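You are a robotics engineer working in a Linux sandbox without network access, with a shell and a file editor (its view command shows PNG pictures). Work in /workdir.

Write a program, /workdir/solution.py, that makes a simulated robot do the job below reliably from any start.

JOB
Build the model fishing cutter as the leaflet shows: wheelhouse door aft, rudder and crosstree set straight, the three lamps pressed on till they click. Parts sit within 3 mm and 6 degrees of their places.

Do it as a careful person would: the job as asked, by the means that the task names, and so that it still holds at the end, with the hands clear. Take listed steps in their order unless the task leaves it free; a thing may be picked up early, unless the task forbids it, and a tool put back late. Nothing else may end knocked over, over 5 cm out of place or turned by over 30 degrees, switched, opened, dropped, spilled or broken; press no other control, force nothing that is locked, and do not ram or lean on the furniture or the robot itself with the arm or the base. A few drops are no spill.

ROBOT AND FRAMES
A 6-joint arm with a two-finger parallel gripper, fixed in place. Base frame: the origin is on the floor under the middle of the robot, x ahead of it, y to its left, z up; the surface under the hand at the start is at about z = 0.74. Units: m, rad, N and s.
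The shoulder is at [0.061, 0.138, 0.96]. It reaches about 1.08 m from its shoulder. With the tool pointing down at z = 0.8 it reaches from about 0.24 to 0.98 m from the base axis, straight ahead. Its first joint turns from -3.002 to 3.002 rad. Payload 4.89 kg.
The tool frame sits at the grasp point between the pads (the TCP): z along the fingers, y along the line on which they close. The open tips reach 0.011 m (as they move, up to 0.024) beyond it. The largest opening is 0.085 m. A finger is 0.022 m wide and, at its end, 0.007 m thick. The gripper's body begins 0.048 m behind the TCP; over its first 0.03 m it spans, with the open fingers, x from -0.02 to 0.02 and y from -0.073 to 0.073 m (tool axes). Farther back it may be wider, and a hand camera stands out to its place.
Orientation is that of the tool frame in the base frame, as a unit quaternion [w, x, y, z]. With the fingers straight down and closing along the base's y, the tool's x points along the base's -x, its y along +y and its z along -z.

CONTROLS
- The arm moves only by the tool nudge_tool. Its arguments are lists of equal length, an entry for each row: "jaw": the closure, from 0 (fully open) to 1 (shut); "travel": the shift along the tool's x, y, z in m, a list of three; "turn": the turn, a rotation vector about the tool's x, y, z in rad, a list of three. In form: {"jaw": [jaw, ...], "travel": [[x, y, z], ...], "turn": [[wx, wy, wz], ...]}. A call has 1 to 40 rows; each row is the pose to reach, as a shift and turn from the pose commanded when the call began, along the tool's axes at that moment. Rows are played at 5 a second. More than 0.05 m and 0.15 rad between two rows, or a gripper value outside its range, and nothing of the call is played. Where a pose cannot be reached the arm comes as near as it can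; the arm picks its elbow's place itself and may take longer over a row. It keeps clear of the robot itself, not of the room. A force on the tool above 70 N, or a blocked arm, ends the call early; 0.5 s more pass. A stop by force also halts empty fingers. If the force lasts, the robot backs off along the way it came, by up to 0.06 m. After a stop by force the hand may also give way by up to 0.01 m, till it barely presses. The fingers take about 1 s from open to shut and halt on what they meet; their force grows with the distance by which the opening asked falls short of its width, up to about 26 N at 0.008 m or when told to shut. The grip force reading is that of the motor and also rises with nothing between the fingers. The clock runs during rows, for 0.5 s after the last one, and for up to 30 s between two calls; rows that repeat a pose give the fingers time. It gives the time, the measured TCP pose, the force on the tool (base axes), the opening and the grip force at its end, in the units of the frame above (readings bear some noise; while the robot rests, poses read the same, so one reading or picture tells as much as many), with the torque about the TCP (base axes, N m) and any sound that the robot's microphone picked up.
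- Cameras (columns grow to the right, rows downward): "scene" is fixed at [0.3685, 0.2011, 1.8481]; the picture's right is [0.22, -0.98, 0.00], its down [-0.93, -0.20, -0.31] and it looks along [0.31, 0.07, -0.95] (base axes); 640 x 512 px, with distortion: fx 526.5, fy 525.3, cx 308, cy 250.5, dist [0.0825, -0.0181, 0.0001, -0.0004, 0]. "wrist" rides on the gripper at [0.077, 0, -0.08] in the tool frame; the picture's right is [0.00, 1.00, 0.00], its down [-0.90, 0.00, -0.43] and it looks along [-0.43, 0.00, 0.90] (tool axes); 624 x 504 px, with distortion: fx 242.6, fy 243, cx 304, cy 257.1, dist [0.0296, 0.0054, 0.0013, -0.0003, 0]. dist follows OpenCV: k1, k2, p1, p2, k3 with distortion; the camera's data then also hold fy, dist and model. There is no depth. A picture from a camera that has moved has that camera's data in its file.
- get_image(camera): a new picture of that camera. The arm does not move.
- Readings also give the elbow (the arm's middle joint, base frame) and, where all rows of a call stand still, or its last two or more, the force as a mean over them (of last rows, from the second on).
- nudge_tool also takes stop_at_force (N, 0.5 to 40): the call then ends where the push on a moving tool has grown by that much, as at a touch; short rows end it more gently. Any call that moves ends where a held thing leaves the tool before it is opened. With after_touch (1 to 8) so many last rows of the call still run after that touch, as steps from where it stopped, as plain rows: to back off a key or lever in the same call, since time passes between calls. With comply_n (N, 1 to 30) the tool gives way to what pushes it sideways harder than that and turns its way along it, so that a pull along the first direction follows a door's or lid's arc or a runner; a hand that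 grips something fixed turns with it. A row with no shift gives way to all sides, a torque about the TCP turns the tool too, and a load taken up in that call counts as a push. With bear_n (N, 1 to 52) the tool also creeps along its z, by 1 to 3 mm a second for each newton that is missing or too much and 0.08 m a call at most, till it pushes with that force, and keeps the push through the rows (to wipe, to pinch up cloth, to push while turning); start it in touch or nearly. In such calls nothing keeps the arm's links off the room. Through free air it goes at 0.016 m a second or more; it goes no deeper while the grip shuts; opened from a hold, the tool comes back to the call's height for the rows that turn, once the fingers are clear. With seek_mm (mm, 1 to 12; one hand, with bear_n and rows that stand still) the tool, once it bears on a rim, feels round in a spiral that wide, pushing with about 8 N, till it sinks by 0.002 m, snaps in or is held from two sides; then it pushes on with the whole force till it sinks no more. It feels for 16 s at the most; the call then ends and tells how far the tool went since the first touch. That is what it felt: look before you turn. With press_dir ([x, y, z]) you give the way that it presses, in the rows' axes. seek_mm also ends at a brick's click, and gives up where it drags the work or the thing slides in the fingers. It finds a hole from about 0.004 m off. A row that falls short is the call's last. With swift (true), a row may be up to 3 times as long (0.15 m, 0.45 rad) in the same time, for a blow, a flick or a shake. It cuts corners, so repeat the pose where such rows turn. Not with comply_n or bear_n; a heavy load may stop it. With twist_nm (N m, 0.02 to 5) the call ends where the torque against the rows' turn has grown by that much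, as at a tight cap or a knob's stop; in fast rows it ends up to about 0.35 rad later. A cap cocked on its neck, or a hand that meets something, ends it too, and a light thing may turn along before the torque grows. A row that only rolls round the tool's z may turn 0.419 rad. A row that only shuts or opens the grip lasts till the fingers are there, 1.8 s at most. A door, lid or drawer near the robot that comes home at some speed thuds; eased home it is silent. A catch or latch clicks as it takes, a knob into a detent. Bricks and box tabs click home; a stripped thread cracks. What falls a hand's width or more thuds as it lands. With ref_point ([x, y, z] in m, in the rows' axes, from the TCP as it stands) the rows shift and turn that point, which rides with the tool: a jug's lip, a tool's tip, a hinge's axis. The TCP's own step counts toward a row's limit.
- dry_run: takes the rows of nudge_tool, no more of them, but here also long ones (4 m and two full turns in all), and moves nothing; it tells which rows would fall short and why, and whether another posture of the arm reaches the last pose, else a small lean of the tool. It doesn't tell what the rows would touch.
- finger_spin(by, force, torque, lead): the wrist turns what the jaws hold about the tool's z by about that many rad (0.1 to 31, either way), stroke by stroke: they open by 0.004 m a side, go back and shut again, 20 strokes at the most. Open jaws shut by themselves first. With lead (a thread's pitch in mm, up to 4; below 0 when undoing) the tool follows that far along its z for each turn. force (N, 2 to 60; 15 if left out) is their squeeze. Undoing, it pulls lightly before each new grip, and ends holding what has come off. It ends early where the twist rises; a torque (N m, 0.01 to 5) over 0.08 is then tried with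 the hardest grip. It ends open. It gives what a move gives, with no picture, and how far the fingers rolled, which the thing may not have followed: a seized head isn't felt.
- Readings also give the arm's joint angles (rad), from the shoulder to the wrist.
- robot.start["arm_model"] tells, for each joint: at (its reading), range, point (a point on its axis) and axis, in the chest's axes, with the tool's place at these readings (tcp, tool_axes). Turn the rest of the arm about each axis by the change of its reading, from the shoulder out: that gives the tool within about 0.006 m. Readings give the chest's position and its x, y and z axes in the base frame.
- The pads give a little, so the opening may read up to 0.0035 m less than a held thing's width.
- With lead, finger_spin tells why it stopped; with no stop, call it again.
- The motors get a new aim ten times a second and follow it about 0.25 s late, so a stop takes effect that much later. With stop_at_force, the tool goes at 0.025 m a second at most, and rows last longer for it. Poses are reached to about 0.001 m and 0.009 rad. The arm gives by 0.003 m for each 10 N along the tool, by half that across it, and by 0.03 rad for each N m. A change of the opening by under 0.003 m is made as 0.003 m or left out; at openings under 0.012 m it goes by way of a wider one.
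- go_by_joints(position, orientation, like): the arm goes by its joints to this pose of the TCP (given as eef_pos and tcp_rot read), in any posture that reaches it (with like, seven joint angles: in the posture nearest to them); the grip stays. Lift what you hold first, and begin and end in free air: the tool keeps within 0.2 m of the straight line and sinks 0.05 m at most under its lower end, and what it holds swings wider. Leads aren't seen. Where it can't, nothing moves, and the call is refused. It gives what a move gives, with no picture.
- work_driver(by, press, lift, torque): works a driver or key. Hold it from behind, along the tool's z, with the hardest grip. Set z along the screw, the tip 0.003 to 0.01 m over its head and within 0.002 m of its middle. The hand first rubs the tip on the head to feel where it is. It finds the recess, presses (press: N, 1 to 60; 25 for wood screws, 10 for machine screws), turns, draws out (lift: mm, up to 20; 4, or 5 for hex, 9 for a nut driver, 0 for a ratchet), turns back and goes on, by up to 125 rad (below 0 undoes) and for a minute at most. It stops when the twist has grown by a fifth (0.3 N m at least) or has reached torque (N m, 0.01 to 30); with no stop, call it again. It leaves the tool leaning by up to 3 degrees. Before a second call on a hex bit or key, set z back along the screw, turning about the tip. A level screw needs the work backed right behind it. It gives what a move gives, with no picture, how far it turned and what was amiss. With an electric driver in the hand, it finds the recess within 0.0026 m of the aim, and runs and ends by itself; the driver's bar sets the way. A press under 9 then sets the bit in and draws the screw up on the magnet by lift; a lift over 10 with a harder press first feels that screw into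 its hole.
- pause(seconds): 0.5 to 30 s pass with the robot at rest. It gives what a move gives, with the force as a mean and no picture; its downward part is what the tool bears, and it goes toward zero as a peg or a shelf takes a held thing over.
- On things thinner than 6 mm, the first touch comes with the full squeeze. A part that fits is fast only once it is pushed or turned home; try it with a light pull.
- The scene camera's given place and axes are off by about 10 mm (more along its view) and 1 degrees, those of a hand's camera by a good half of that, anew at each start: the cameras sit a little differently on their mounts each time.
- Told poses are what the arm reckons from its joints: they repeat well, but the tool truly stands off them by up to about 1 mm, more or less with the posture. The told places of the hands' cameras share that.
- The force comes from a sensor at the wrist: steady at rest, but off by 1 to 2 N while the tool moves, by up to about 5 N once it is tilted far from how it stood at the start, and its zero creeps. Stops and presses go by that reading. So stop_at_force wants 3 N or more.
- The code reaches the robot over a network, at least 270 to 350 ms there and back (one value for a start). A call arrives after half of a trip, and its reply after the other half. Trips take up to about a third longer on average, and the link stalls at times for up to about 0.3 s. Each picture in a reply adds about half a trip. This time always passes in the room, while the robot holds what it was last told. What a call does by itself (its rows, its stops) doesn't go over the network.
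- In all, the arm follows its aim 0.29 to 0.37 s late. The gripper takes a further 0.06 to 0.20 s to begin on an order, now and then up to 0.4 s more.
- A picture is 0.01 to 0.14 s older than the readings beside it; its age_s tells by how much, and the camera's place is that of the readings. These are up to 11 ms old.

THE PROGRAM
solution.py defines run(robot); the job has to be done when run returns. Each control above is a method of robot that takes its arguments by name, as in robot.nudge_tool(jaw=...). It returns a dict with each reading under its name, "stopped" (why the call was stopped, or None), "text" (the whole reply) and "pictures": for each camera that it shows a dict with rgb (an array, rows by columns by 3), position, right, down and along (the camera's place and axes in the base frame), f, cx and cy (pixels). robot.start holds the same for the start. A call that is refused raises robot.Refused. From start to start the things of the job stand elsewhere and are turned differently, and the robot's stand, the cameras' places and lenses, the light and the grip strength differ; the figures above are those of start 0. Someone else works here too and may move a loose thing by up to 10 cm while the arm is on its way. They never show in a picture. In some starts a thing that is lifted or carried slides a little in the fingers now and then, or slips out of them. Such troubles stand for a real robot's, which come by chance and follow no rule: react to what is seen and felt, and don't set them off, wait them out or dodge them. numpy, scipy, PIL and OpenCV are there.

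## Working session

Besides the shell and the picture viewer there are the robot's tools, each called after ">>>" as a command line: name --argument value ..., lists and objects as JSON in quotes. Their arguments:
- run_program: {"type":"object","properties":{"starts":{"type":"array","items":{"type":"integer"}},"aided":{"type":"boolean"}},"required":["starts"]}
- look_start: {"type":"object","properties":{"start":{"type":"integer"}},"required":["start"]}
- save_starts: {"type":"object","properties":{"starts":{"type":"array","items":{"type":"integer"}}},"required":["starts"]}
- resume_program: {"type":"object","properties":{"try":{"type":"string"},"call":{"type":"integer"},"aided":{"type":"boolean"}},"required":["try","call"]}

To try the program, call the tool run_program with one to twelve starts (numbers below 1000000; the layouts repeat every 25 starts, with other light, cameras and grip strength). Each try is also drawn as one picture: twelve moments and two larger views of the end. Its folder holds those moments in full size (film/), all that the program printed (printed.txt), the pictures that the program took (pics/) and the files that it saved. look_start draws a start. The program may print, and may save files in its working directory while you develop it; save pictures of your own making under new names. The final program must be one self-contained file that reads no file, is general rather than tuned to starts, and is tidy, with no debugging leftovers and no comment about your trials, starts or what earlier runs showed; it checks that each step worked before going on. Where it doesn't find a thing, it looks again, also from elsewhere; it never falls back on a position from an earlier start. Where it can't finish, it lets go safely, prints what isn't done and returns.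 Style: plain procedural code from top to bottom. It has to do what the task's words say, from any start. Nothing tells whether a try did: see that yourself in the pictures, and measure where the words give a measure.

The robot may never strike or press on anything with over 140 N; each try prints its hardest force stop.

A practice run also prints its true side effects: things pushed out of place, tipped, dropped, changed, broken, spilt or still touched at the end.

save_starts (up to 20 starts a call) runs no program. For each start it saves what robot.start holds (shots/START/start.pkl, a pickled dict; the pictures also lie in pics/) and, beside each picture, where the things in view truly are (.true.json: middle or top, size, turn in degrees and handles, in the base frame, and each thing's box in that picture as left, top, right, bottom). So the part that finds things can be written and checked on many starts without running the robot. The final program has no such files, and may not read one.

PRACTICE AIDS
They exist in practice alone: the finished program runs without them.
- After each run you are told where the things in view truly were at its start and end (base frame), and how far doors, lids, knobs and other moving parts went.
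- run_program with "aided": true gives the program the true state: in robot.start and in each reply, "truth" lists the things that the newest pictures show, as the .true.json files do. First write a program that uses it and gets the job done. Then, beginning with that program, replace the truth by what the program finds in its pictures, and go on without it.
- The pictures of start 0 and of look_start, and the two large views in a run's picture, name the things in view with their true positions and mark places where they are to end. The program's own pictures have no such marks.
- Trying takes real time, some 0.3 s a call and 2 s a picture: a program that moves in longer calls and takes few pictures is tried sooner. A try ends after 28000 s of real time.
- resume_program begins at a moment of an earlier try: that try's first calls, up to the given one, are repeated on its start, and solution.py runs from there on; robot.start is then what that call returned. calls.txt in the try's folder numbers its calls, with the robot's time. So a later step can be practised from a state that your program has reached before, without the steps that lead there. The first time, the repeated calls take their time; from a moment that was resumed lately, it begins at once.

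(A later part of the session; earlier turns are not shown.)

View /workdir/v/m0.png

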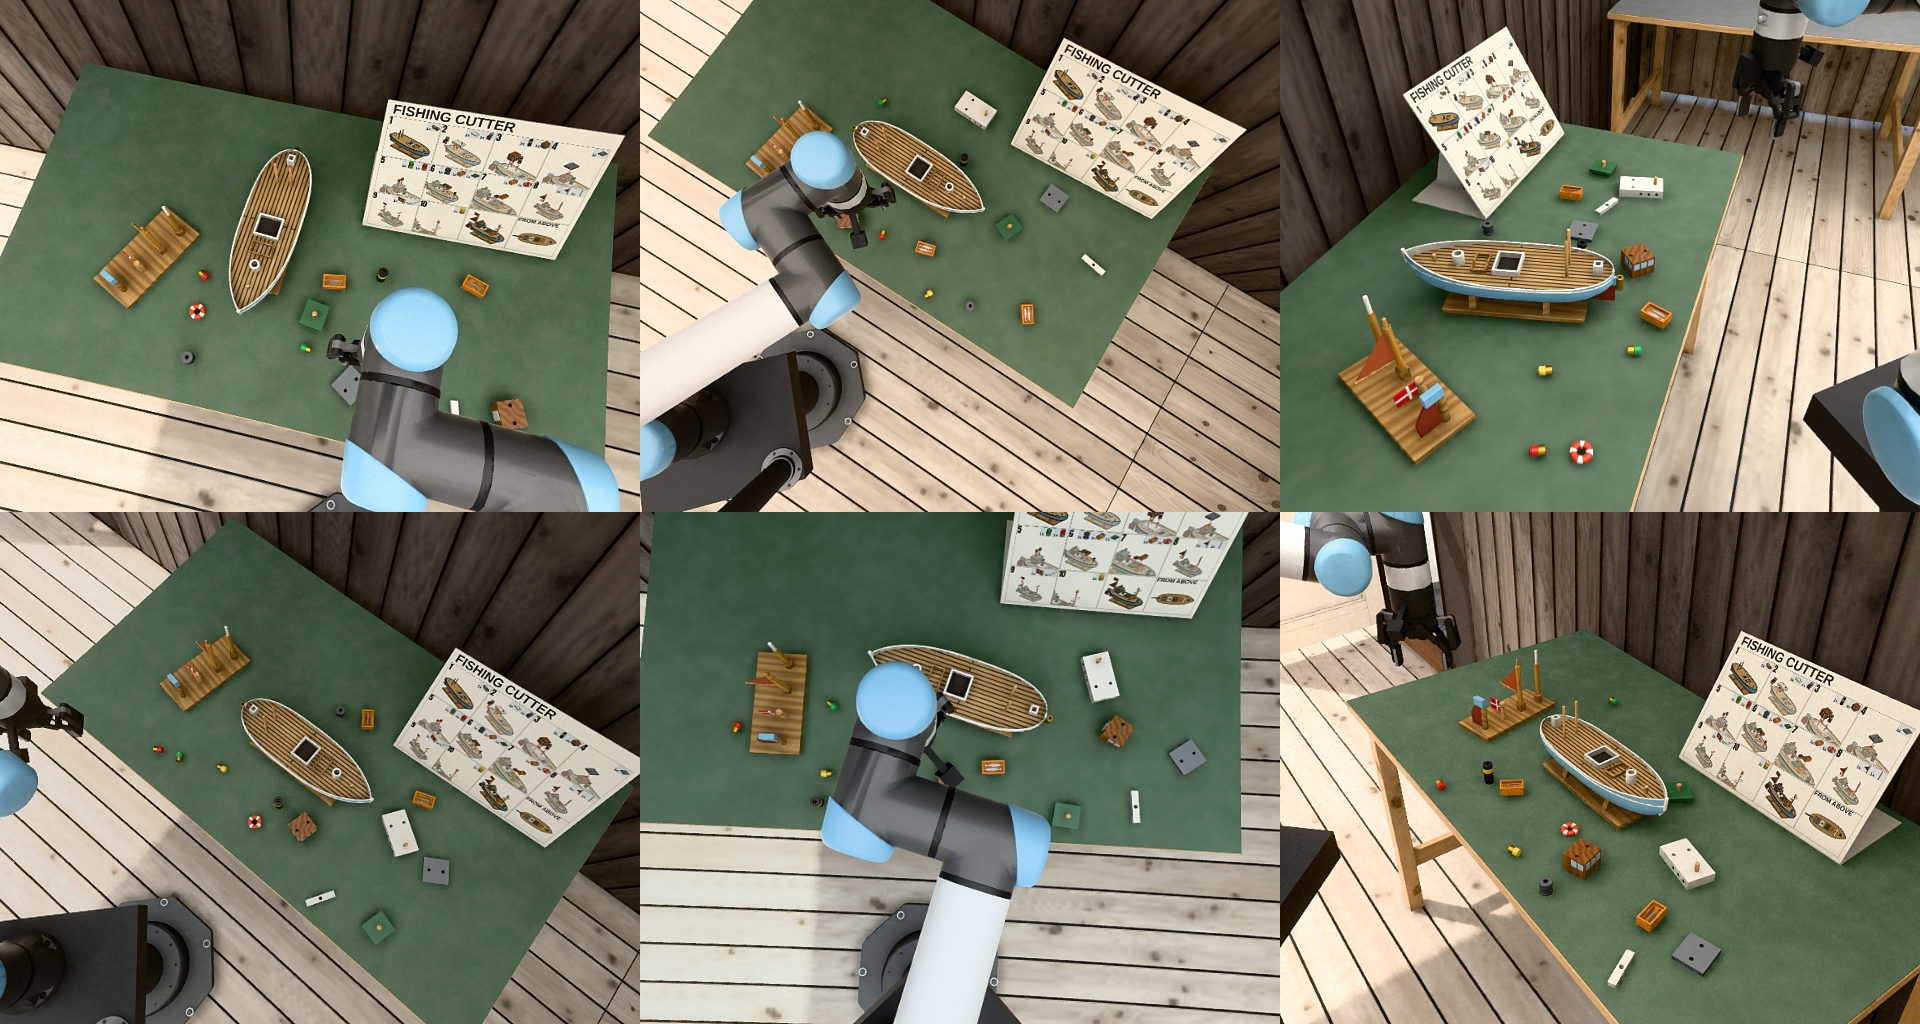

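View /workdir/v/m1.png

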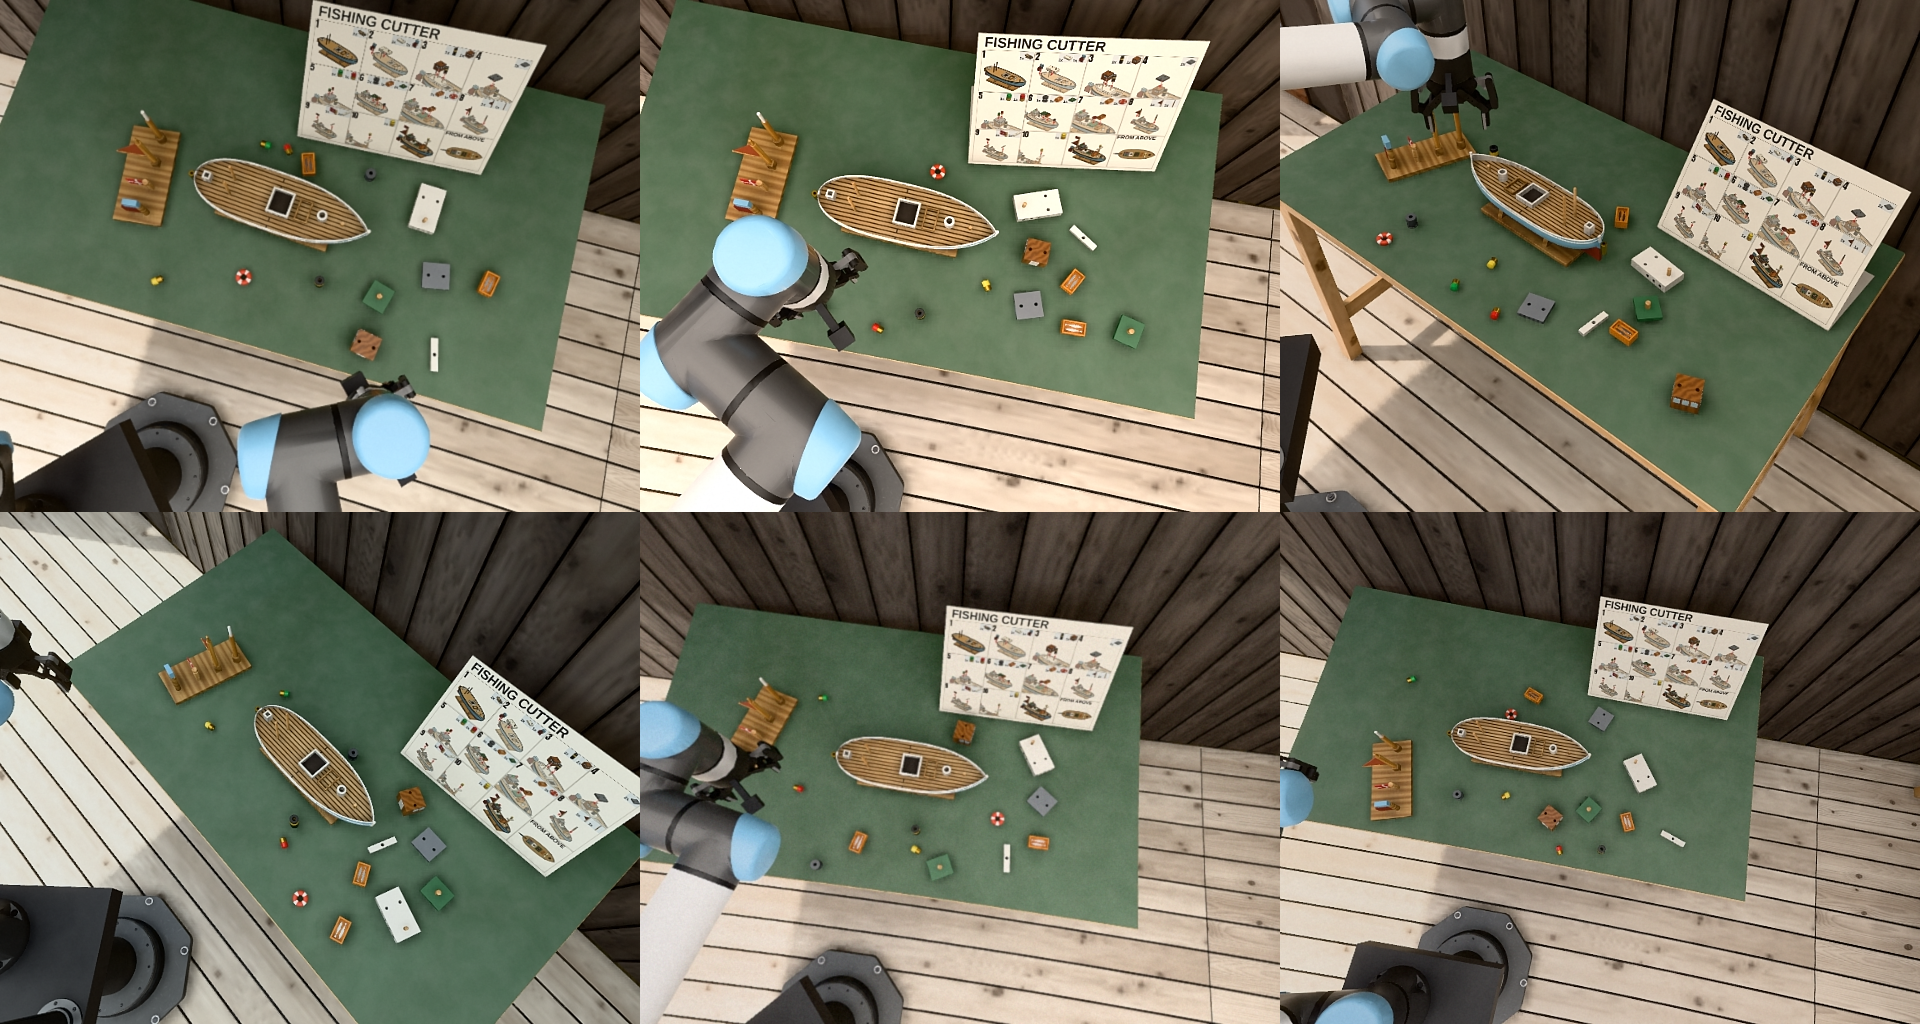

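View /workdir/v/leaf.png

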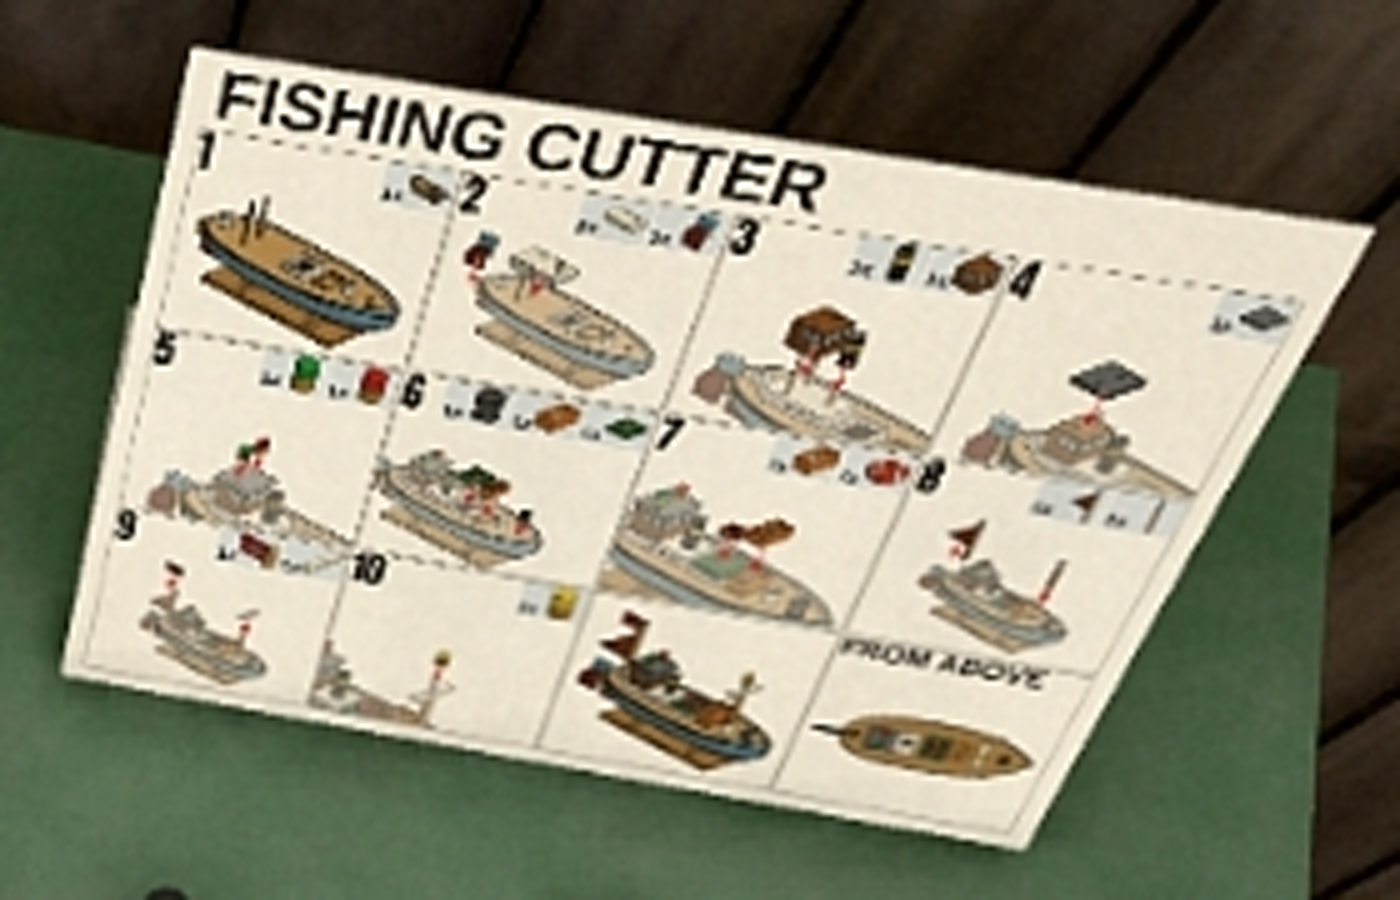

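```bash
cd /workdir; python3 -c "
import json,collections
T=collections.defaultdict(list)
for s in range(12):
    seen=set()
    for c in ('scene','wrist'):
        for t in json.load(open(f'shots/{s}/pics/000_{c}.true.json'))['things']:
            k=(t['name'],tuple(t.get('centre',[])))
            if k in seen: continue
            seen.add(k); T[t['name']].append((s,t))
for n,l in T.items():
    print(n)
    for s,t in l: print('   ',s,{k:v for k,v in t.items() if k not in('name','box')})
" | sed "s/'//g" | awk 'length<200' | grep -v -E "^$" | head -230 | cut -c1-140 | sed 's/centre: //; s/size: //; s/foot_top_z: //'
```

```text
cutter hull
    0 {[0.755, 0.38, 0.821], [0.399, 0.126, 0.162], yaw: 176.0, tilt: 0, [0.74, 0.902]}
    1 {[0.538, -0.611, 0.821], [0.399, 0.126, 0.162], yaw: -136.0, tilt: 0, [0.74, 0.902]}
    2 {[0.477, -0.639, 0.821], [0.399, 0.126, 0.162], yaw: -31.0, tilt: 0, [0.74, 0.902]}
    3 {[0.47, -0.603, 0.821], [0.399, 0.126, 0.162], yaw: -135.0, tilt: 0, [0.74, 0.902]}
    4 {[0.523, -0.58, 0.821], [0.399, 0.126, 0.162], yaw: 29.0, tilt: 0, [0.74, 0.902]}
    5 {[0.432, -0.659, 0.821], [0.399, 0.126, 0.162], yaw: -133.0, tilt: 0, [0.74, 0.902]}
    6 {[0.396, -0.691, 0.821], [0.399, 0.126, 0.162], yaw: -139.0, tilt: 0, [0.74, 0.902]}
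    7 {[0.446, -0.641, 0.821], [0.399, 0.126, 0.162], yaw: -138.0, tilt: 0, [0.74, 0.902]}
    8 {[0.457, -0.638, 0.821], [0.399, 0.126, 0.162], yaw: 43.0, tilt: 0, [0.74, 0.902]}
    9 {[0.456, -0.619, 0.821], [0.399, 0.126, 0.162], yaw: -135.0, tilt: 0, [0.74, 0.902]}
    10 {[0.409, -0.69, 0.821], [0.399, 0.126, 0.162], yaw: -137.0, tilt: 0, [0.74, 0.902]}
    11 {[0.713, -0.132, 0.821], [0.399, 0.126, 0.162], yaw: -90.0, tilt: 0, [0.74, 0.902]}
engine casing
    0 {[0.637, 0.015, 0.76], [0.1, 0.056, 0.04], yaw: -71.0, tilt: 0, [0.74, 0.78]}
    1 {[0.688, -0.801, 0.76], [0.1, 0.056, 0.04], yaw: -137.0, tilt: 0, [0.74, 0.78]}
    2 {[0.088, -0.861, 0.76], [0.1, 0.056, 0.04], yaw: 150.0, tilt: 0, [0.74, 0.78]}
    3 {[0.265, -0.81, 0.76], [0.1, 0.056, 0.04], yaw: -170.0, tilt: 0, [0.74, 0.78]}
    4 {[0.349, -0.833, 0.76], [0.1, 0.056, 0.04], yaw: -29.0, tilt: 0, [0.74, 0.78]}
    5 {[0.233, -0.848, 0.76], [0.1, 0.056, 0.04], yaw: -147.0, tilt: 0, [0.74, 0.78]}
    6 {[0.243, -0.977, 0.76], [0.1, 0.056, 0.04], yaw: 132.0, tilt: 0, [0.74, 0.78]}
    7 {[0.314, -0.904, 0.76], [0.1, 0.056, 0.04], yaw: 64.0, tilt: 0, [0.74, 0.78]}
    8 {[0.292, -0.88, 0.76], [0.1, 0.056, 0.04], yaw: -146.0, tilt: 0, [0.74, 0.78]}
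    9 {[0.142, -0.818, 0.76], [0.1, 0.056, 0.04], yaw: -153.0, tilt: 0, [0.74, 0.78]}
    10 {[0.245, -0.987, 0.76], [0.1, 0.056, 0.04], yaw: -15.0, tilt: 0, [0.74, 0.78]}
    11 {[0.713, -0.476, 0.76], [0.1, 0.056, 0.04], yaw: 34.0, tilt: 0, [0.74, 0.78]}
wheelhouse
    0 {[0.496, -0.161, 0.76], [0.048, 0.05, 0.04], yaw: -70.0, tilt: 0, [0.74, 0.78]}
    1 {[0.464, -0.412, 0.76], [0.048, 0.05, 0.04], yaw: 175.0, tilt: 0, [0.74, 0.78]}
    2 {[0.229, -0.621, 0.76], [0.048, 0.05, 0.04], yaw: 91.0, tilt: 0, [0.74, 0.78]}
    3 {[0.298, -0.583, 0.76], [0.048, 0.05, 0.04], yaw: -149.0, tilt: 0, [0.74, 0.78]}
    4 {[0.239, -0.772, 0.76], [0.048, 0.05, 0.04], yaw: -165.0, tilt: 0, [0.74, 0.78]}
    5 {[0.202, -0.661, 0.76], [0.048, 0.05, 0.04], yaw: -117.0, tilt: 0, [0.74, 0.78]}
    6 {[0.055, -0.708, 0.76], [0.048, 0.05, 0.04], yaw: -54.0, tilt: 0, [0.74, 0.78]}
    7 {[0.228, -0.835, 0.76], [0.048, 0.05, 0.04], yaw: -48.0, tilt: 0, [0.74, 0.78]}
    8 {[-0.014, -0.876, 0.76], [0.048, 0.05, 0.04], yaw: 158.0, tilt: 0, [0.74, 0.78]}
    9 {[0.395, -0.854, 0.76], [0.048, 0.05, 0.04], yaw: -71.0, tilt: 0, [0.74, 0.78]}
    10 {[0.409, -0.869, 0.76], [0.048, 0.05, 0.04], yaw: -143.0, tilt: 0, [0.74, 0.78]}
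    11 {[0.54, -0.253, 0.76], [0.048, 0.05, 0.04], yaw: -28.0, tilt: 0, [0.74, 0.78]}
wheelhouse roof
    0 {[0.481, 0.147, 0.744], [0.056, 0.058, 0.009], yaw: -123.0, tilt: 0, [0.74, 0.749]}
    1 {[0.406, -0.951, 0.744], [0.056, 0.058, 0.009], yaw: 130.0, tilt: 0, [0.74, 0.749]}
    2 {[0.28, -0.772, 0.744], [0.056, 0.058, 0.009], yaw: 141.0, tilt: 0, [0.74, 0.749]}
    3 {[0.172, -0.879, 0.744], [0.056, 0.058, 0.009], yaw: 166.0, tilt: 0, [0.74, 0.749]}
    4 {[0.097, -0.851, 0.744], [0.056, 0.058, 0.009], yaw: 171.0, tilt: 0, [0.74, 0.749]}
    5 {[0.038, -0.872, 0.744], [0.056, 0.058, 0.009], yaw: -118.0, tilt: 0, [0.74, 0.749]}
    6 {[0.106, -0.916, 0.744], [0.056, 0.058, 0.009], yaw: 146.0, tilt: 0, [0.74, 0.749]}
    7 {[0.145, -0.757, 0.744], [0.056, 0.058, 0.009], yaw: -28.0, tilt: 0, [0.74, 0.749]}
    8 {[0.22, -0.622, 0.744], [0.056, 0.058, 0.009], yaw: 150.0, tilt: 0, [0.74, 0.749]}
    9 {[0.299, -0.894, 0.744], [0.056, 0.058, 0.009], yaw: 132.0, tilt: 0, [0.74, 0.749]}
    10 {[0.141, -0.918, 0.744], [0.056, 0.058, 0.009], yaw: -82.0, tilt: 0, [0.74, 0.749]}
    11 {[0.859, -0.339, 0.744], [0.056, 0.058, 0.009], yaw: 68.0, tilt: 0, [0.74, 0.749]}
funnel
    0 {[0.718, 0.127, 0.764], [0.02, 0.02, 0.048], yaw: 99.0, tilt: 0, [0.74, 0.788]}
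    1 {[0.554, -0.737, 0.764], [0.02, 0.02, 0.048], yaw: -44.0, tilt: 0, [0.74, 0.788]}
    2 {[0.318, -0.688, 0.764], [0.02, 0.02, 0.048], yaw: 54.0, tilt: 0, [0.74, 0.788]}
    3 {[0.363, -0.531, 0.764], [0.02, 0.02, 0.048], yaw: -1.0, tilt: 0, [0.74, 0.788]}
    4 {[0.55, -0.201, 0.764], [0.02, 0.02, 0.048], yaw: 69.0, tilt: 0, [0.74, 0.788]}
    5 {[0.422, -0.424, 0.764], [0.02, 0.02, 0.048], yaw: -59.0, tilt: 0, [0.74, 0.788]}
    6 {[0.215, -0.689, 0.764], [0.02, 0.02, 0.048], yaw: -147.0, tilt: 0, [0.74, 0.788]}
    7 {[0.259, -0.553, 0.764], [0.02, 0.02, 0.048], yaw: 94.0, tilt: 0, [0.74, 0.788]}
    8 {[0.685, -0.552, 0.764], [0.02, 0.02, 0.048], yaw: 18.0, tilt: 0, [0.74, 0.788]}
    9 {[0.331, -0.584, 0.764], [0.02, 0.02, 0.048], yaw: -110.0, tilt: 0, [0.74, 0.788]}
    10 {[0.277, -0.611, 0.764], [0.02, 0.02, 0.048], yaw: -120.0, tilt: 0, [0.74, 0.788]}
    11 {[0.48, -0.404, 0.764], [0.02, 0.02, 0.048], yaw: -137.0, tilt: 0, [0.74, 0.788]}
fish hatch
    0 {[0.603, 0.249, 0.755], [0.05, 0.056, 0.031], yaw: -98.0, tilt: 0, [0.74, 0.771]}
    1 {[0.355, -0.815, 0.755], [0.05, 0.056, 0.031], yaw: 22.0, tilt: 0, [0.74, 0.771]}
    2 {[0.132, -0.974, 0.755], [0.05, 0.056, 0.031], yaw: -137.0, tilt: 0, [0.74, 0.771]}
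    3 {[0.063, -0.728, 0.755], [0.05, 0.056, 0.031], yaw: -150.0, tilt: 0, [0.74, 0.771]}
    4 {[0.178, -0.572, 0.755], [0.05, 0.056, 0.031], yaw: -52.0, tilt: 0, [0.74, 0.771]}
    5 {[0.439, -0.822, 0.755], [0.05, 0.056, 0.031], yaw: -76.0, tilt: 0, [0.74, 0.771]}
    6 {[0.127, -0.785, 0.755], [0.05, 0.056, 0.031], yaw: 29.0, tilt: 0, [0.74, 0.771]}
    7 {[-0.017, -0.896, 0.755], [0.05, 0.056, 0.031], yaw: -149.0, tilt: 0, [0.74, 0.771]}
    8 {[0.19, -0.841, 0.755], [0.05, 0.056, 0.031], yaw: 90.0, tilt: 0, [0.74, 0.771]}
    9 {[0.19, -0.905, 0.755], [0.05, 0.056, 0.031], yaw: -47.0, tilt: 0, [0.74, 0.771]}
    10 {[0.168, -0.605, 0.755], [0.05, 0.056, 0.031], yaw: 162.0, tilt: 0, [0.74, 0.771]}
    11 {[0.582, -0.351, 0.755], [0.05, 0.056, 0.031], yaw: -123.0, tilt: 0, [0.74, 0.771]}
lifebuoy
    0 {[0.557, 0.495, 0.745], [0.033, 0.031, 0.01], yaw: 173.0, tilt: 0, [0.74, 0.75]}
    1 {[0.525, -0.35, 0.745], [0.033, 0.031, 0.01], yaw: -47.0, tilt: 0, [0.74, 0.75]}
    2 {[0.495, -0.299, 0.745], [0.033, 0.031, 0.01], yaw: 164.0, tilt: 0, [0.74, 0.75]}
    3 {[0.326, -0.47, 0.745], [0.033, 0.031, 0.01], yaw: -30.0, tilt: 0, [0.74, 0.75]}
    4 {[0.518, -0.374, 0.745], [0.033, 0.031, 0.01], yaw: 133.0, tilt: 0, [0.74, 0.75]}
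    5 {[0.294, -0.621, 0.745], [0.033, 0.031, 0.01], yaw: 167.0, tilt: 0, [0.74, 0.75]}
    6 {[0.306, -0.553, 0.745], [0.033, 0.031, 0.01], yaw: 131.0, tilt: 0, [0.74, 0.75]}
    7 {[0.506, -0.767, 0.745], [0.033, 0.031, 0.01], yaw: 125.0, tilt: 0, [0.74, 0.75]}
    8 {[0.445, -0.309, 0.745], [0.033, 0.031, 0.01], yaw: -120.0, tilt: 0, [0.74, 0.75]}
    9 {[0.164, -0.608, 0.745], [0.033, 0.031, 0.01], yaw: 146.0, tilt: 0, [0.74, 0.75]}
    10 {[0.175, -0.797, 0.745], [0.033, 0.031, 0.01], yaw: 62.0, tilt: 0, [0.74, 0.75]}
    11 {[0.824, -0.074, 0.745], [0.033, 0.031, 0.01], yaw: 170.0, tilt: 0, [0.74, 0.75]}
fish box
    0 {[0.683, 0.224, 0.751], [0.028, 0.048, 0.023], yaw: 9.0, tilt: 0, [0.74, 0.763]}
    0 {[0.74, -0.069, 0.751], [0.028, 0.048, 0.023], yaw: -19.0, tilt: 0, [0.74, 0.763]}
    1 {[0.344, -0.589, 0.751], [0.028, 0.048, 0.023], yaw: -28.0, tilt: 0, [0.74, 0.763]}
    1 {[0.125, -0.806, 0.751], [0.028, 0.048, 0.023], yaw: 79.0, tilt: 0, [0.74, 0.763]}
    2 {[0.249, -0.903, 0.751], [0.028, 0.048, 0.023], yaw: -126.0, tilt: 0, [0.74, 0.763]}
    2 {[0.267, -0.482, 0.751], [0.028, 0.048, 0.023], yaw: -152.0, tilt: 0, [0.74, 0.763]}
    3 {[0.56, -0.774, 0.751], [0.028, 0.048, 0.023], yaw: -99.0, tilt: 0, [0.74, 0.763]}
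    3 {[0.338, -0.879, 0.751], [0.028, 0.048, 0.023], yaw: -26.0, tilt: 0, [0.74, 0.763]}
    4 {[0.412, -0.439, 0.751], [0.028, 0.048, 0.023], yaw: 46.0, tilt: 0, [0.74, 0.763]}
    4 {[0.358, -0.526, 0.751], [0.028, 0.048, 0.023], yaw: 140.0, tilt: 0, [0.74, 0.763]}
    5 {[0.393, -0.481, 0.751], [0.028, 0.048, 0.023], yaw: -166.0, tilt: 0, [0.74, 0.763]}
    5 {[0.096, -0.796, 0.751], [0.028, 0.048, 0.023], yaw: 61.0, tilt: 0, [0.74, 0.763]}
    6 {[0.459, -0.799, 0.751], [0.028, 0.048, 0.023], yaw: 64.0, tilt: 0, [0.74, 0.763]}
    6 {[0.038, -1.001, 0.751], [0.028, 0.048, 0.023], yaw: 33.0, tilt: 0, [0.74, 0.763]}
    7 {[0.054, -0.804, 0.751], [0.028, 0.048, 0.023], yaw: -44.0, tilt: 0, [0.74, 0.763]}
    7 {[0.133, -0.864, 0.751], [0.028, 0.048, 0.023], yaw: 16.0, tilt: 0, [0.74, 0.763]}
    8 {[0.135, -0.785, 0.751], [0.028, 0.048, 0.023], yaw: 133.0, tilt: 0, [0.74, 0.763]}
    8 {[0.449, -0.829, 0.751], [0.028, 0.048, 0.023], yaw: -103.0, tilt: 0, [0.74, 0.763]}
    9 {[0.103, -0.697, 0.751], [0.028, 0.048, 0.023], yaw: 65.0, tilt: 0, [0.74, 0.763]}
    9 {[0.221, -0.741, 0.751], [0.028, 0.048, 0.023], yaw: 75.0, tilt: 0, [0.74, 0.763]}
    10 {[0.341, -0.478, 0.751], [0.028, 0.048, 0.023], yaw: -149.0, tilt: 0, [0.74, 0.763]}
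    10 {[0.066, -0.839, 0.751], [0.028, 0.048, 0.023], yaw: -46.0, tilt: 0, [0.74, 0.763]}
    11 {[0.568, -0.461, 0.751], [0.028, 0.048, 0.023], yaw: 114.0, tilt: 0, [0.74, 0.763]}
    11 {[0.891, -0.129, 0.751], [0.028, 0.048, 0.023], yaw: 158.0, tilt: 0, [0.74, 0.763]}
capstan
    0 {[0.459, 0.483, 0.752], [0.024, 0.024, 0.025], yaw: -68.0, tilt: 0, [0.74, 0.765]}
    1 {[0.176, -0.669, 0.752], [0.024, 0.024, 0.025], yaw: 60.0, tilt: 0, [0.74, 0.765]}
    2 {[0.463, -0.856, 0.752], [0.024, 0.024, 0.025], yaw: 0.0, tilt: 0, [0.74, 0.765]}
    3 {[0.588, -0.707, 0.752], [0.024, 0.024, 0.025], yaw: -26.0, tilt: 0, [0.74, 0.765]}
    4 {[0.389, -0.364, 0.752], [0.024, 0.024, 0.025], yaw: 16.0, tilt: 0, [0.74, 0.765]}
    5 {[0.134, -0.609, 0.752], [0.024, 0.024, 0.025], yaw: 41.0, tilt: 0, [0.74, 0.765]}
    6 {[0.371, -0.908, 0.752], [0.024, 0.024, 0.025], yaw: 31.0, tilt: 0, [0.74, 0.765]}
    7 {[0.393, -0.389, 0.752], [0.024, 0.024, 0.025], yaw: -111.0, tilt: 0, [0.74, 0.765]}
    8 {[0.488, -0.365, 0.752], [0.024, 0.024, 0.025], yaw: -53.0, tilt: 0, [0.74, 0.765]}
    9 {[0.511, -0.718, 0.752], [0.024, 0.024, 0.025], yaw: -87.0, tilt: 0, [0.74, 0.765]}
    10 {[0.359, -0.366, 0.752], [0.024, 0.024, 0.025], yaw: -118.0, tilt: 0, [0.74, 0.765]}
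    11 {[0.558, 0.012, 0.752], [0.024, 0.024, 0.025], yaw: -140.0, tilt: 0, [0.74, 0.765]}
main mast
    0 {[0.72, 0.582, 0.822], [0.012, 0.012, 0.14], yaw: -117.0, tilt: 0, [0.752, 0.892]}
    1 {[0.727, -0.375, 0.822], [0.012, 0.012, 0.14], yaw: -142.0, tilt: 0, [0.752, 0.892]}
    2 {[0.719, -0.589, 0.822], [0.012, 0.012, 0.14], yaw: -159.0, tilt: 0, [0.752, 0.892]}
    3 {[0.773, -0.446, 0.822], [0.012, 0.012, 0.14], yaw: -144.0, tilt: 0, [0.752, 0.892]}
    4 {[0.817, -0.35, 0.822], [0.012, 0.012, 0.14], yaw: -135.0, tilt: 0, [0.752, 0.892]}
    5 {[0.744, -0.458, 0.822], [0.012, 0.012, 0.14], yaw: -123.0, tilt: 0, [0.752, 0.892]}
    6 {[0.668, -0.541, 0.822], [0.012, 0.012, 0.14], yaw: -128.0, tilt: 0, [0.752, 0.892]}
    7 {[0.76, -0.509, 0.822], [0.012, 0.012, 0.14], yaw: -136.0, tilt: 0, [0.752, 0.892]}
    8 {[0.739, -0.472, 0.822], [0.012, 0.012, 0.14], yaw: -158.0, tilt: 0, [0.752, 0.892]}
    9 {[0.767, -0.406, 0.822], [0.012, 0.012, 0.14], yaw: -146.0, tilt: 0, [0.752, 0.892]}
    10 {[0.787, -0.527, 0.822], [0.012, 0.012, 0.14], yaw: -150.0, tilt: 0, [0.752, 0.892]}
    11 {[0.657, 0.21, 0.822], [0.012, 0.012, 0.14], yaw: -73.0, tilt: 0, [0.752, 0.892]}
crosstree
    0 {[0.465, -0.065, 0.744], [0.014, 0.068, 0.009], yaw: -79.0, tilt: 0, [0.74, 0.749]}
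    1 {[0.212, -1.006, 0.744], [0.014, 0.068, 0.009], yaw: 126.0, tilt: 0, [0.74, 0.749]}
    2 {[0.192, -0.832, 0.744], [0.014, 0.068, 0.009], yaw: -64.0, tilt: 0, [0.74, 0.749]}
    3 {[0.136, -0.608, 0.744], [0.014, 0.068, 0.009], yaw: 13.0, tilt: 0, [0.74, 0.749]}
    4 {[0.094, -0.695, 0.744], [0.014, 0.068, 0.009], yaw: -131.0, tilt: 0, [0.74, 0.749]}
    5 {[-0.009, -0.758, 0.744], [0.014, 0.068, 0.009], yaw: 71.0, tilt: 0, [0.74, 0.749]}
    6 {[-0.033, -0.825, 0.744], [0.014, 0.068, 0.009], yaw: -123.0, tilt: 0, [0.74, 0.749]}
    7 {[0.198, -0.944, 0.744], [0.014, 0.068, 0.009], yaw: 101.0, tilt: 0, [0.74, 0.749]}
    8 {[0.169, -0.731, 0.744], [0.014, 0.068, 0.009], yaw: -143.0, tilt: 0, [0.74, 0.749]}
    9 {[0.291, -0.789, 0.744], [0.014, 0.068, 0.009], yaw: -155.0, tilt: 0, [0.74, 0.749]}
    10 {[0.084, -0.753, 0.744], [0.014, 0.068, 0.009], yaw: -130.0, tilt: 0, [0.74, 0.749]}
    11 {[0.547, -0.592, 0.744], [0.014, 0.068, 0.009], yaw: 161.0, tilt: 0, [0.74, 0.749]}
mizzen mast
    0 {[0.684, 0.638, 0.82], [0.076, 0.012, 0.138], yaw: -117.0, tilt: 2, [0.75, 0.89]}
    1 {[0.719, -0.309, 0.82], [0.076, 0.012, 0.138], yaw: -142.0, tilt: 2, [0.75, 0.89]}
    2 {[0.73, -0.524, 0.82], [0.076, 0.012, 0.138], yaw: -159.0, tilt: 2, [0.75, 0.89]}
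    3 {[0.767, -0.381, 0.82], [0.076, 0.012, 0.138], yaw: -144.0, tilt: 2, [0.75, 0.89]}
    4 {[0.8, -0.285, 0.82], [0.076, 0.012, 0.138], yaw: -135.0, tilt: 2, [0.75, 0.89]}
    5 {[0.716, -0.398, 0.82], [0.076, 0.012, 0.138], yaw: -123.0, tilt: 2, [0.75, 0.89]}
    6 {[0.644, -0.479, 0.82], [0.076, 0.012, 0.138], yaw: -128.0, tilt: 2, [0.75, 0.89]}
    7 {[0.744, -0.445, 0.82], [0.076, 0.012, 0.138], yaw: -136.0, tilt: 2, [0.75, 0.89]}
    8 {[0.749, -0.406, 0.82], [0.076, 0.012, 0.138], yaw: -158.0, tilt: 2, [0.75, 0.89]}
    9 {[0.763, -0.34, 0.82], [0.076, 0.012, 0.138], yaw: -146.0, tilt: 2, [0.75, 0.89]}
    10 {[0.788, -0.461, 0.82], [0.076, 0.012, 0.138], yaw: -150.0, tilt: 2, [0.75, 0.89]}
    11 {[0.592, 0.226, 0.82], [0.076, 0.012, 0.138], yaw: -73.0, tilt: 2, [0.75, 0.89]}
danish flag
    0 {[0.627, 0.649, 0.782], [0.05, 0.014, 0.031], yaw: -117.0, tilt: 3, [0.765, 0.799]}
    1 {[0.673, -0.274, 0.782], [0.05, 0.014, 0.031], yaw: -142.0, tilt: 3, [0.765, 0.799]}
    2 {[0.695, -0.477, 0.782], [0.05, 0.014, 0.031], yaw: -159.0, tilt: 3, [0.765, 0.799]}
    3 {[0.722, -0.344, 0.782], [0.05, 0.014, 0.031], yaw: -144.0, tilt: 3, [0.765, 0.799]}
    4 {[0.75, -0.257, 0.782], [0.05, 0.014, 0.031], yaw: -135.0, tilt: 3, [0.765, 0.799]}
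    5 {[0.661, -0.38, 0.782], [0.05, 0.014, 0.031], yaw: -123.0, tilt: 3, [0.765, 0.799]}
    6 {[0.591, -0.457, 0.782], [0.05, 0.014, 0.031], yaw: -128.0, tilt: 3, [0.765, 0.799]}
    7 {[0.694, -0.416, 0.782], [0.05, 0.014, 0.031], yaw: -136.0, tilt: 3, [0.765, 0.799]}
    8 {[0.714, -0.36, 0.782], [0.05, 0.014, 0.031], yaw: -158.0, tilt: 3, [0.765, 0.799]}
    9 {[0.719, -0.302, 0.782], [0.05, 0.014, 0.031], yaw: -146.0, tilt: 3, [0.765, 0.799]}
    10 {[0.747, -0.42, 0.782], [0.05, 0.014, 0.031], yaw: -150.0, tilt: 3, [0.765, 0.799]}
    11 {[0.543, 0.195, 0.782], [0.05, 0.014, 0.031], yaw: -73.0, tilt: 3, [0.765, 0.799]}
rudder
    0 {[0.577, 0.677, 0.792], [0.051, 0.012, 0.074], yaw: -117.0, tilt: 3, [0.754, 0.831]}
    1 {[0.64, -0.228, 0.792], [0.051, 0.012, 0.074], yaw: -142.0, tilt: 3, [0.754, 0.831]}
    2 {[0.676, -0.423, 0.792], [0.051, 0.012, 0.074], yaw: -159.0, tilt: 3, [0.754, 0.831]}
    3 {[0.689, -0.297, 0.792], [0.051, 0.012, 0.074], yaw: -144.0, tilt: 3, [0.754, 0.831]}
    4 {[0.711, -0.215, 0.792], [0.051, 0.012, 0.074], yaw: -135.0, tilt: 3, [0.754, 0.831]}
    5 {[0.614, -0.348, 0.792], [0.051, 0.012, 0.074], yaw: -123.0, tilt: 3, [0.754, 0.831]}
    6 {[0.547, -0.42, 0.792], [0.051, 0.012, 0.074], yaw: -128.0, tilt: 3, [0.754, 0.831]}
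    7 {[0.656, -0.374, 0.792], [0.051, 0.012, 0.074], yaw: -136.0, tilt: 3, [0.754, 0.831]}
    8 {[0.694, -0.306, 0.792], [0.051, 0.012, 0.074], yaw: -158.0, tilt: 3, [0.754, 0.831]}
    9 {[0.689, -0.254, 0.792], [0.051, 0.012, 0.074], yaw: -146.0, tilt: 3, [0.754, 0.831]}
    10 {[0.72, -0.369, 0.792], [0.051, 0.012, 0.074], yaw: -150.0, tilt: 3, [0.754, 0.831]}
    11 {[0.488, 0.18, 0.792], [0.051, 0.012, 0.074], yaw: -73.0, tilt: 3, [0.754, 0.831]}
red side lamp
    0 {[0.637, 0.503, 0.747], [0.015, 0.015, 0.024], yaw: -118.0, tilt: 90, [0.74, 0.755]}
    1 {[0.404, -0.487, 0.747], [0.015, 0.015, 0.024], yaw: 149.0, tilt: 90, [0.74, 0.755]}
    2 {[0.552, -0.327, 0.747], [0.015, 0.015, 0.024], yaw: -19.0, tilt: 90, [0.74, 0.755]}
    3 {[0.533, -0.244, 0.747], [0.015, 0.015, 0.024], yaw: -101.0, tilt: 90, [0.74, 0.755]}
    4 {[0.788, -0.178, 0.747], [0.015, 0.015, 0.024], yaw: -63.0, tilt: 90, [0.74, 0.755]}
    5 {[0.384, -0.33, 0.747], [0.015, 0.015, 0.024], yaw: -144.0, tilt: 90, [0.74, 0.755]}
    6 {[0.515, -0.778, 0.747], [0.015, 0.015, 0.024], yaw: -7.0, tilt: 90, [0.74, 0.755]}
    7 {[0.287, -0.464, 0.747], [0.015, 0.015, 0.024], yaw: 27.0, tilt: 90, [0.74, 0.755]}
    8 {[0.212, -0.54, 0.747], [0.015, 0.015, 0.024], yaw: 160.0, tilt: 90, [0.74, 0.755]}
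    9 {[0.284, -0.563, 0.747], [0.015, 0.015, 0.024], yaw: -160.0, tilt: 90, [0.74, 0.755]}
    10 {[0.553, -0.434, 0.747], [0.015, 0.015, 0.024], yaw: -147.0, tilt: 90, [0.74, 0.755]}
    11 {[0.461, -0.293, 0.747], [0.015, 0.015, 0.024], yaw: 27.0, tilt: 90, [0.74, 0.755]}
```

```bash
mkdir -p /workdir/dev && cd /workdir && cat > dev/xlib.py <<'EOF'
import numpy as np, cv2, pickle, time
from scipy.spatial.transform import Rotation as Rot
np.set_printoptions(precision=4, suppress=True, linewidth=200)
S = {}
def note(r):
    S['r'] = r
    if 'eef_pos' in r:
        S['p'] = np.array(r['eef_pos'], float)
        w, x, y, z = r['tcp_rot']
        S['R'] = Rot.from_quat([x, y, z, w]).as_matrix()
    return r
def begin(robot):
    S['robot'] = robot; S['jaw'] = 0.0; S['shots'] = []
    note(robot.start)
def tool(yaw, pitch=0.0, roll=0.0):
    """fingers down; tool x (camera side) points along yaw; pitch leans the fingers away from the camera side"""
    c, s = np.cos(yaw), np.sin(yaw)
    R = np.array([[c, s, 0], [s, -c, 0], [0, 0, -1.0]])
    return R @ Rot.from_rotvec([0, -pitch, 0]).as_matrix() @ Rot.from_rotvec([roll, 0, 0]).as_matrix()
def move(p, R=None, jaw=None, step=0.04, ang=0.14, hold=1, **kw):
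    p = np.array(p, float)
    R = S['R'] if R is None else R
    if jaw is not None: S['jaw'] = jaw
    for _ in range(5):
        d = S['R'].T @ (p - S['p']); w = Rot.from_matrix(S['R'].T @ R).as_rotvec()
        n = int(max(1, np.ceil(np.linalg.norm(d) / step), np.ceil(np.linalg.norm(w) / ang)))
        f = [min(1, (i + 1) / n) for i in range(n + hold)][:40]
        r = note(S['robot'].nudge_tool(jaw=[S['jaw']] * len(f), travel=[(d * a).tolist() for a in f], turn=[(w * a).tolist() for a in f], **kw))
        if f[-1] >= 1 or r['stopped']: break
    if r['stopped']: print('stopped:', r['stopped'])
    return r
def shot(tag, cam='wrist'):
    r = note(S['robot'].get_image(camera=cam))
    pic = dict(r['pictures'][cam]); pic.update(tag=tag, p=S['p'].copy(), R=S['R'].copy(), truth=r.get('truth'), width=r.get('width'), q=r.get('joint angles'))
    S['shots'].append(pic)
    return pic
def dump():
    pickle.dump(S['shots'], open('shots.pkl', 'wb'))
CAM = np.array([0.077, 0, -0.08])
def cam_at(c, R):
    return np.array(c) - R @ CAM
EOF
cat > dev/geo.py <<'EOF'
import numpy as np, cv2, pickle, json
np.set_printoptions(precision=4, suppress=True, linewidth=200)
def Kd(p): return np.array([[p['f'],0,p['cx']],[0,p['fy'],p['cy']],[0,0,1.]]), np.array(p['dist'],float)
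def Rc(p):
    R=np.array([p['right'],p['down'],p['along']],float).T
    u,s,v=np.linalg.svd(R); return u@v
def ray(p,uv):
    K,d=Kd(p); x=cv2.undistortPoints(np.array(uv,float).reshape(-1,1,2),K,d).reshape(-1,2)
    r=np.c_[x,np.ones(len(x))]@Rc(p).T
    return r/np.linalg.norm(r,axis=1)[:,None]
def onz(p,uv,z):
    r=ray(p,uv); c=np.array(p['position']); return c+r*((z-c[2])/r[:,2])[:,None]
def proj(p,X):
    K,d=Kd(p); Y=(np.array(X,float).reshape(-1,3)-p['position'])@Rc(p)
    return cv2.projectPoints(Y,np.zeros(3),np.zeros(3),K,d)[0].reshape(-1,2)
EOF
cd dev; python3 -c "
from geo import *
p=pickle.load(open('../shots/0/start.pkl','rb'))['pictures']['scene']
B=onz(p,[(363,225),(556,260)],0.745);print(B,np.linalg.norm(B[0]-B[1]))
for z in (0.9,0.95,1.0,1.05):
  T=onz(p,[(388,99),(624,135)],z);print(T,np.linalg.norm(T[0]-T[1]))
"
```

```text
[[ 0.8085  0.172   0.745 ]
 [ 0.8173 -0.2479  0.745 ]] 0.41998806217207313
[[ 1.0332  0.1775  0.9   ]
 [ 1.0442 -0.2916  0.9   ]] 0.46929227265714507
[[ 0.9981  0.1788  0.95  ]
 [ 1.0086 -0.2657  0.95  ]] 0.44454318117643915
[[ 0.9631  0.18    1.    ]
 [ 0.973  -0.2397  1.    ]] 0.4197940896957333
[[ 0.928   0.1813  1.05  ]
 [ 0.9373 -0.2137  1.05  ]] 0.39504499821502737
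```

```bash
cd /workdir && cat > dev/x1.py <<'EOF'
def run(robot):
    begin(robot)
    t=time.time()
    B=np.array([0.8085,0.172,0.745]); ex=np.array([0.021,-1,0]); up=np.array([0.155,0.003,0.255]); up/=np.linalg.norm(up)
    n=np.cross(ex,up); n/=np.linalg.norm(n)
    if n[2]<0: n=-n
    R=tool(np.pi,np.radians(32))
    r=move([0.62,0.1,1.05],R)
    print(r['text']); print(r.keys(), r['pictures'].keys())
    for row,v in enumerate((0.26,0.17,0.085)):
        for u in ((0.06,0.16,0.26,0.36) if row%2==0 else (0.36,0.26,0.16,0.06)):
            c=B+ex*u+up*v+n*0.135
            p=cam_at(c,R); r=move(p,R,hold=2)
            print(p,S['p'],r['time'])
            shot('leaf')
    move([0.65,0.0,1.05],R)
    dump()
    import os
    print(os.getcwd(), os.listdir('.'), time.time()-t)
EOF
cat dev/xlib.py dev/x1.py > solution.py
```

```text
(no output)
```

>>> run_program --starts '[0]' --aided true

```text
start 0: the program ran to its end; ended at 39 s after 26 calls; force stops 0; side effects: none; picture: runs/003_start0/film.png
truly, at the start (base frame, m): cutter hull middle [0.755, 0.38, 0.821], turned 176.0 degrees; engine casing middle [0.637, 0.015, 0.76], turned -71.0 degrees; wheelhouse middle [0.496, -0.161, 0.76], turned -70.0 degrees; wheelhouse roof middle [0.481, 0.147, 0.744], turned -123.0 degrees; funnel middle [0.718, 0.127, 0.764], turned 99.0 degrees; fish hatch middle [0.603, 0.249, 0.755], turned -98.0 degrees; lifebuoy middle [0.557, 0.495, 0.745], turned 173.0 degrees; fish box middle [0.683, 0.224, 0.751], turned 9.0 degrees; fish box middle [0.74, -0.069, 0.751], turned -19.0 degrees; capstan middle [0.459, 0.483, 0.752], turned -68.0 degrees; main mast middle [0.72, 0.582, 0.822], turned -117.0 degrees; crosstree middle [0.465, -0.065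, 0.744], turned -79.0 degrees; mizzen mast middle [0.684, 0.638, 0.82], turned -117.0 degrees; danish flag middle [0.627, 0.649, 0.782], turned -117.0 degrees; rudder middle [0.577, 0.677, 0.792], turned -117.0 degrees; red side lamp middle [0.637, 0.503, 0.747], turned -118.0 degrees
truly, at the end (base frame, m): cutter hull middle [0.755, 0.38, 0.821], turned 176.0 degrees; engine casing middle [0.637, 0.015, 0.76], turned -71.0 degrees; wheelhouse roof middle [0.481, 0.147, 0.744], turned -123.0 degrees; funnel middle [0.718, 0.127, 0.764], turned 99.0 degrees; fish hatch middle [0.603, 0.249, 0.755], turned -98.0 degrees; lifebuoy middle [0.557, 0.495, 0.745], turned 173.0 degrees; fish box middle [0.683, 0.224, 0.751], turned 9.0 degrees; fish box middle [0.74, -0.069, 0.751], turned -19.0 degrees; capstan middle [0.459, 0.483, 0.752], turned -68.0 degrees; main mast middle [0.72, 0.582, 0.822], turned -117.0 degrees; mizzen mast middle [0.684, 0.638, 0.82], turned -117.0 degrees; danish flag middle [0.627, 0.649, 0.782], turned -117.0 degrees; rudder middle [0.577, 0.677, 0.792], turned -117.0 degrees; red side lamp middle [0.637, 0.503, 0.747], turned -118.0 degrees; green side lamp middle [0.533, 0.253, 0.747], turned 80.0 degrees; masthead lamp middle [0.504, 0.037, 0.747], turned -35.0 degrees
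time: 1.9
eef_pos: [0.6202, 0.1, 1.0503]
tcp_rot: [0.273, 0.0, 0.962, 0.0]
ft_force: [0.5, -2.0, 1.2]
torque: [0.2, 0.14, 0.17]
width: 0.0852
gripper_force: 0.1
joint angles: [-0.079, -0.021, 0.0, 2.073, 2.604, 1.529, -0.066]
elbow: [0.051, 0.0079, 1.385]
joints allow a turn about the tool's z of: [2.967, -2.967]
chest position: [0.0001, 0.0, 0.9599]
chest axes: [[1.0, 0.0, 0.0], [0.0, 1.0, 0.0], [0.0, 0.0, 1.0]]
dict_keys(['stopped', 'text', 'time', 'eef_pos', 'tcp_rot', 'ft_force', 'torque', 'width', 'gripper_force', 'joint angles', 'elbow', "joints allow a turn about the tool's z of", 'chest position', 'chest axes', 'truth', 'pictures']) dict_keys([])
[0.9372 0.1122 1.0103] [0.9372 0.112  1.0115] 5.0
[0.9393 0.0122 1.0103] [0.9389 0.0115 1.011 ] 7.6
[ 0.9414 -0.0878  1.0103] [ 0.9417 -0.0873  1.0106] 10.3
[ 0.9435 -0.1878  1.0103] [ 0.9444 -0.1881  1.0101] 13.1
[ 0.8967 -0.1887  0.9334] [ 0.8969 -0.1888  0.9328] 15.8
[ 0.8946 -0.0887  0.9334] [ 0.8952 -0.0881  0.9341] 18.5
[0.8925 0.0113 0.9334] [0.8924 0.0115 0.9336] 21.2
[0.8904 0.1113 0.9334] [0.8903 0.1114 0.9334] 23.9
[0.8463 0.1104 0.8607] [0.8463 0.1094 0.8604] 26.5
[0.8484 0.0104 0.8607] [0.8489 0.0107 0.8608] 29.1
[ 0.8505 -0.0896  0.8607] [ 0.8499 -0.0894  0.86  ] 31.8
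[ 0.8526 -0.1896  0.8607] [ 0.8523 -0.1898  0.8612] 34.5
/workdir/runs/003_start0 ['.link', 'solution.py', 'printed.txt', 'shots.pkl', 'pics'] 46.89481210708618
```

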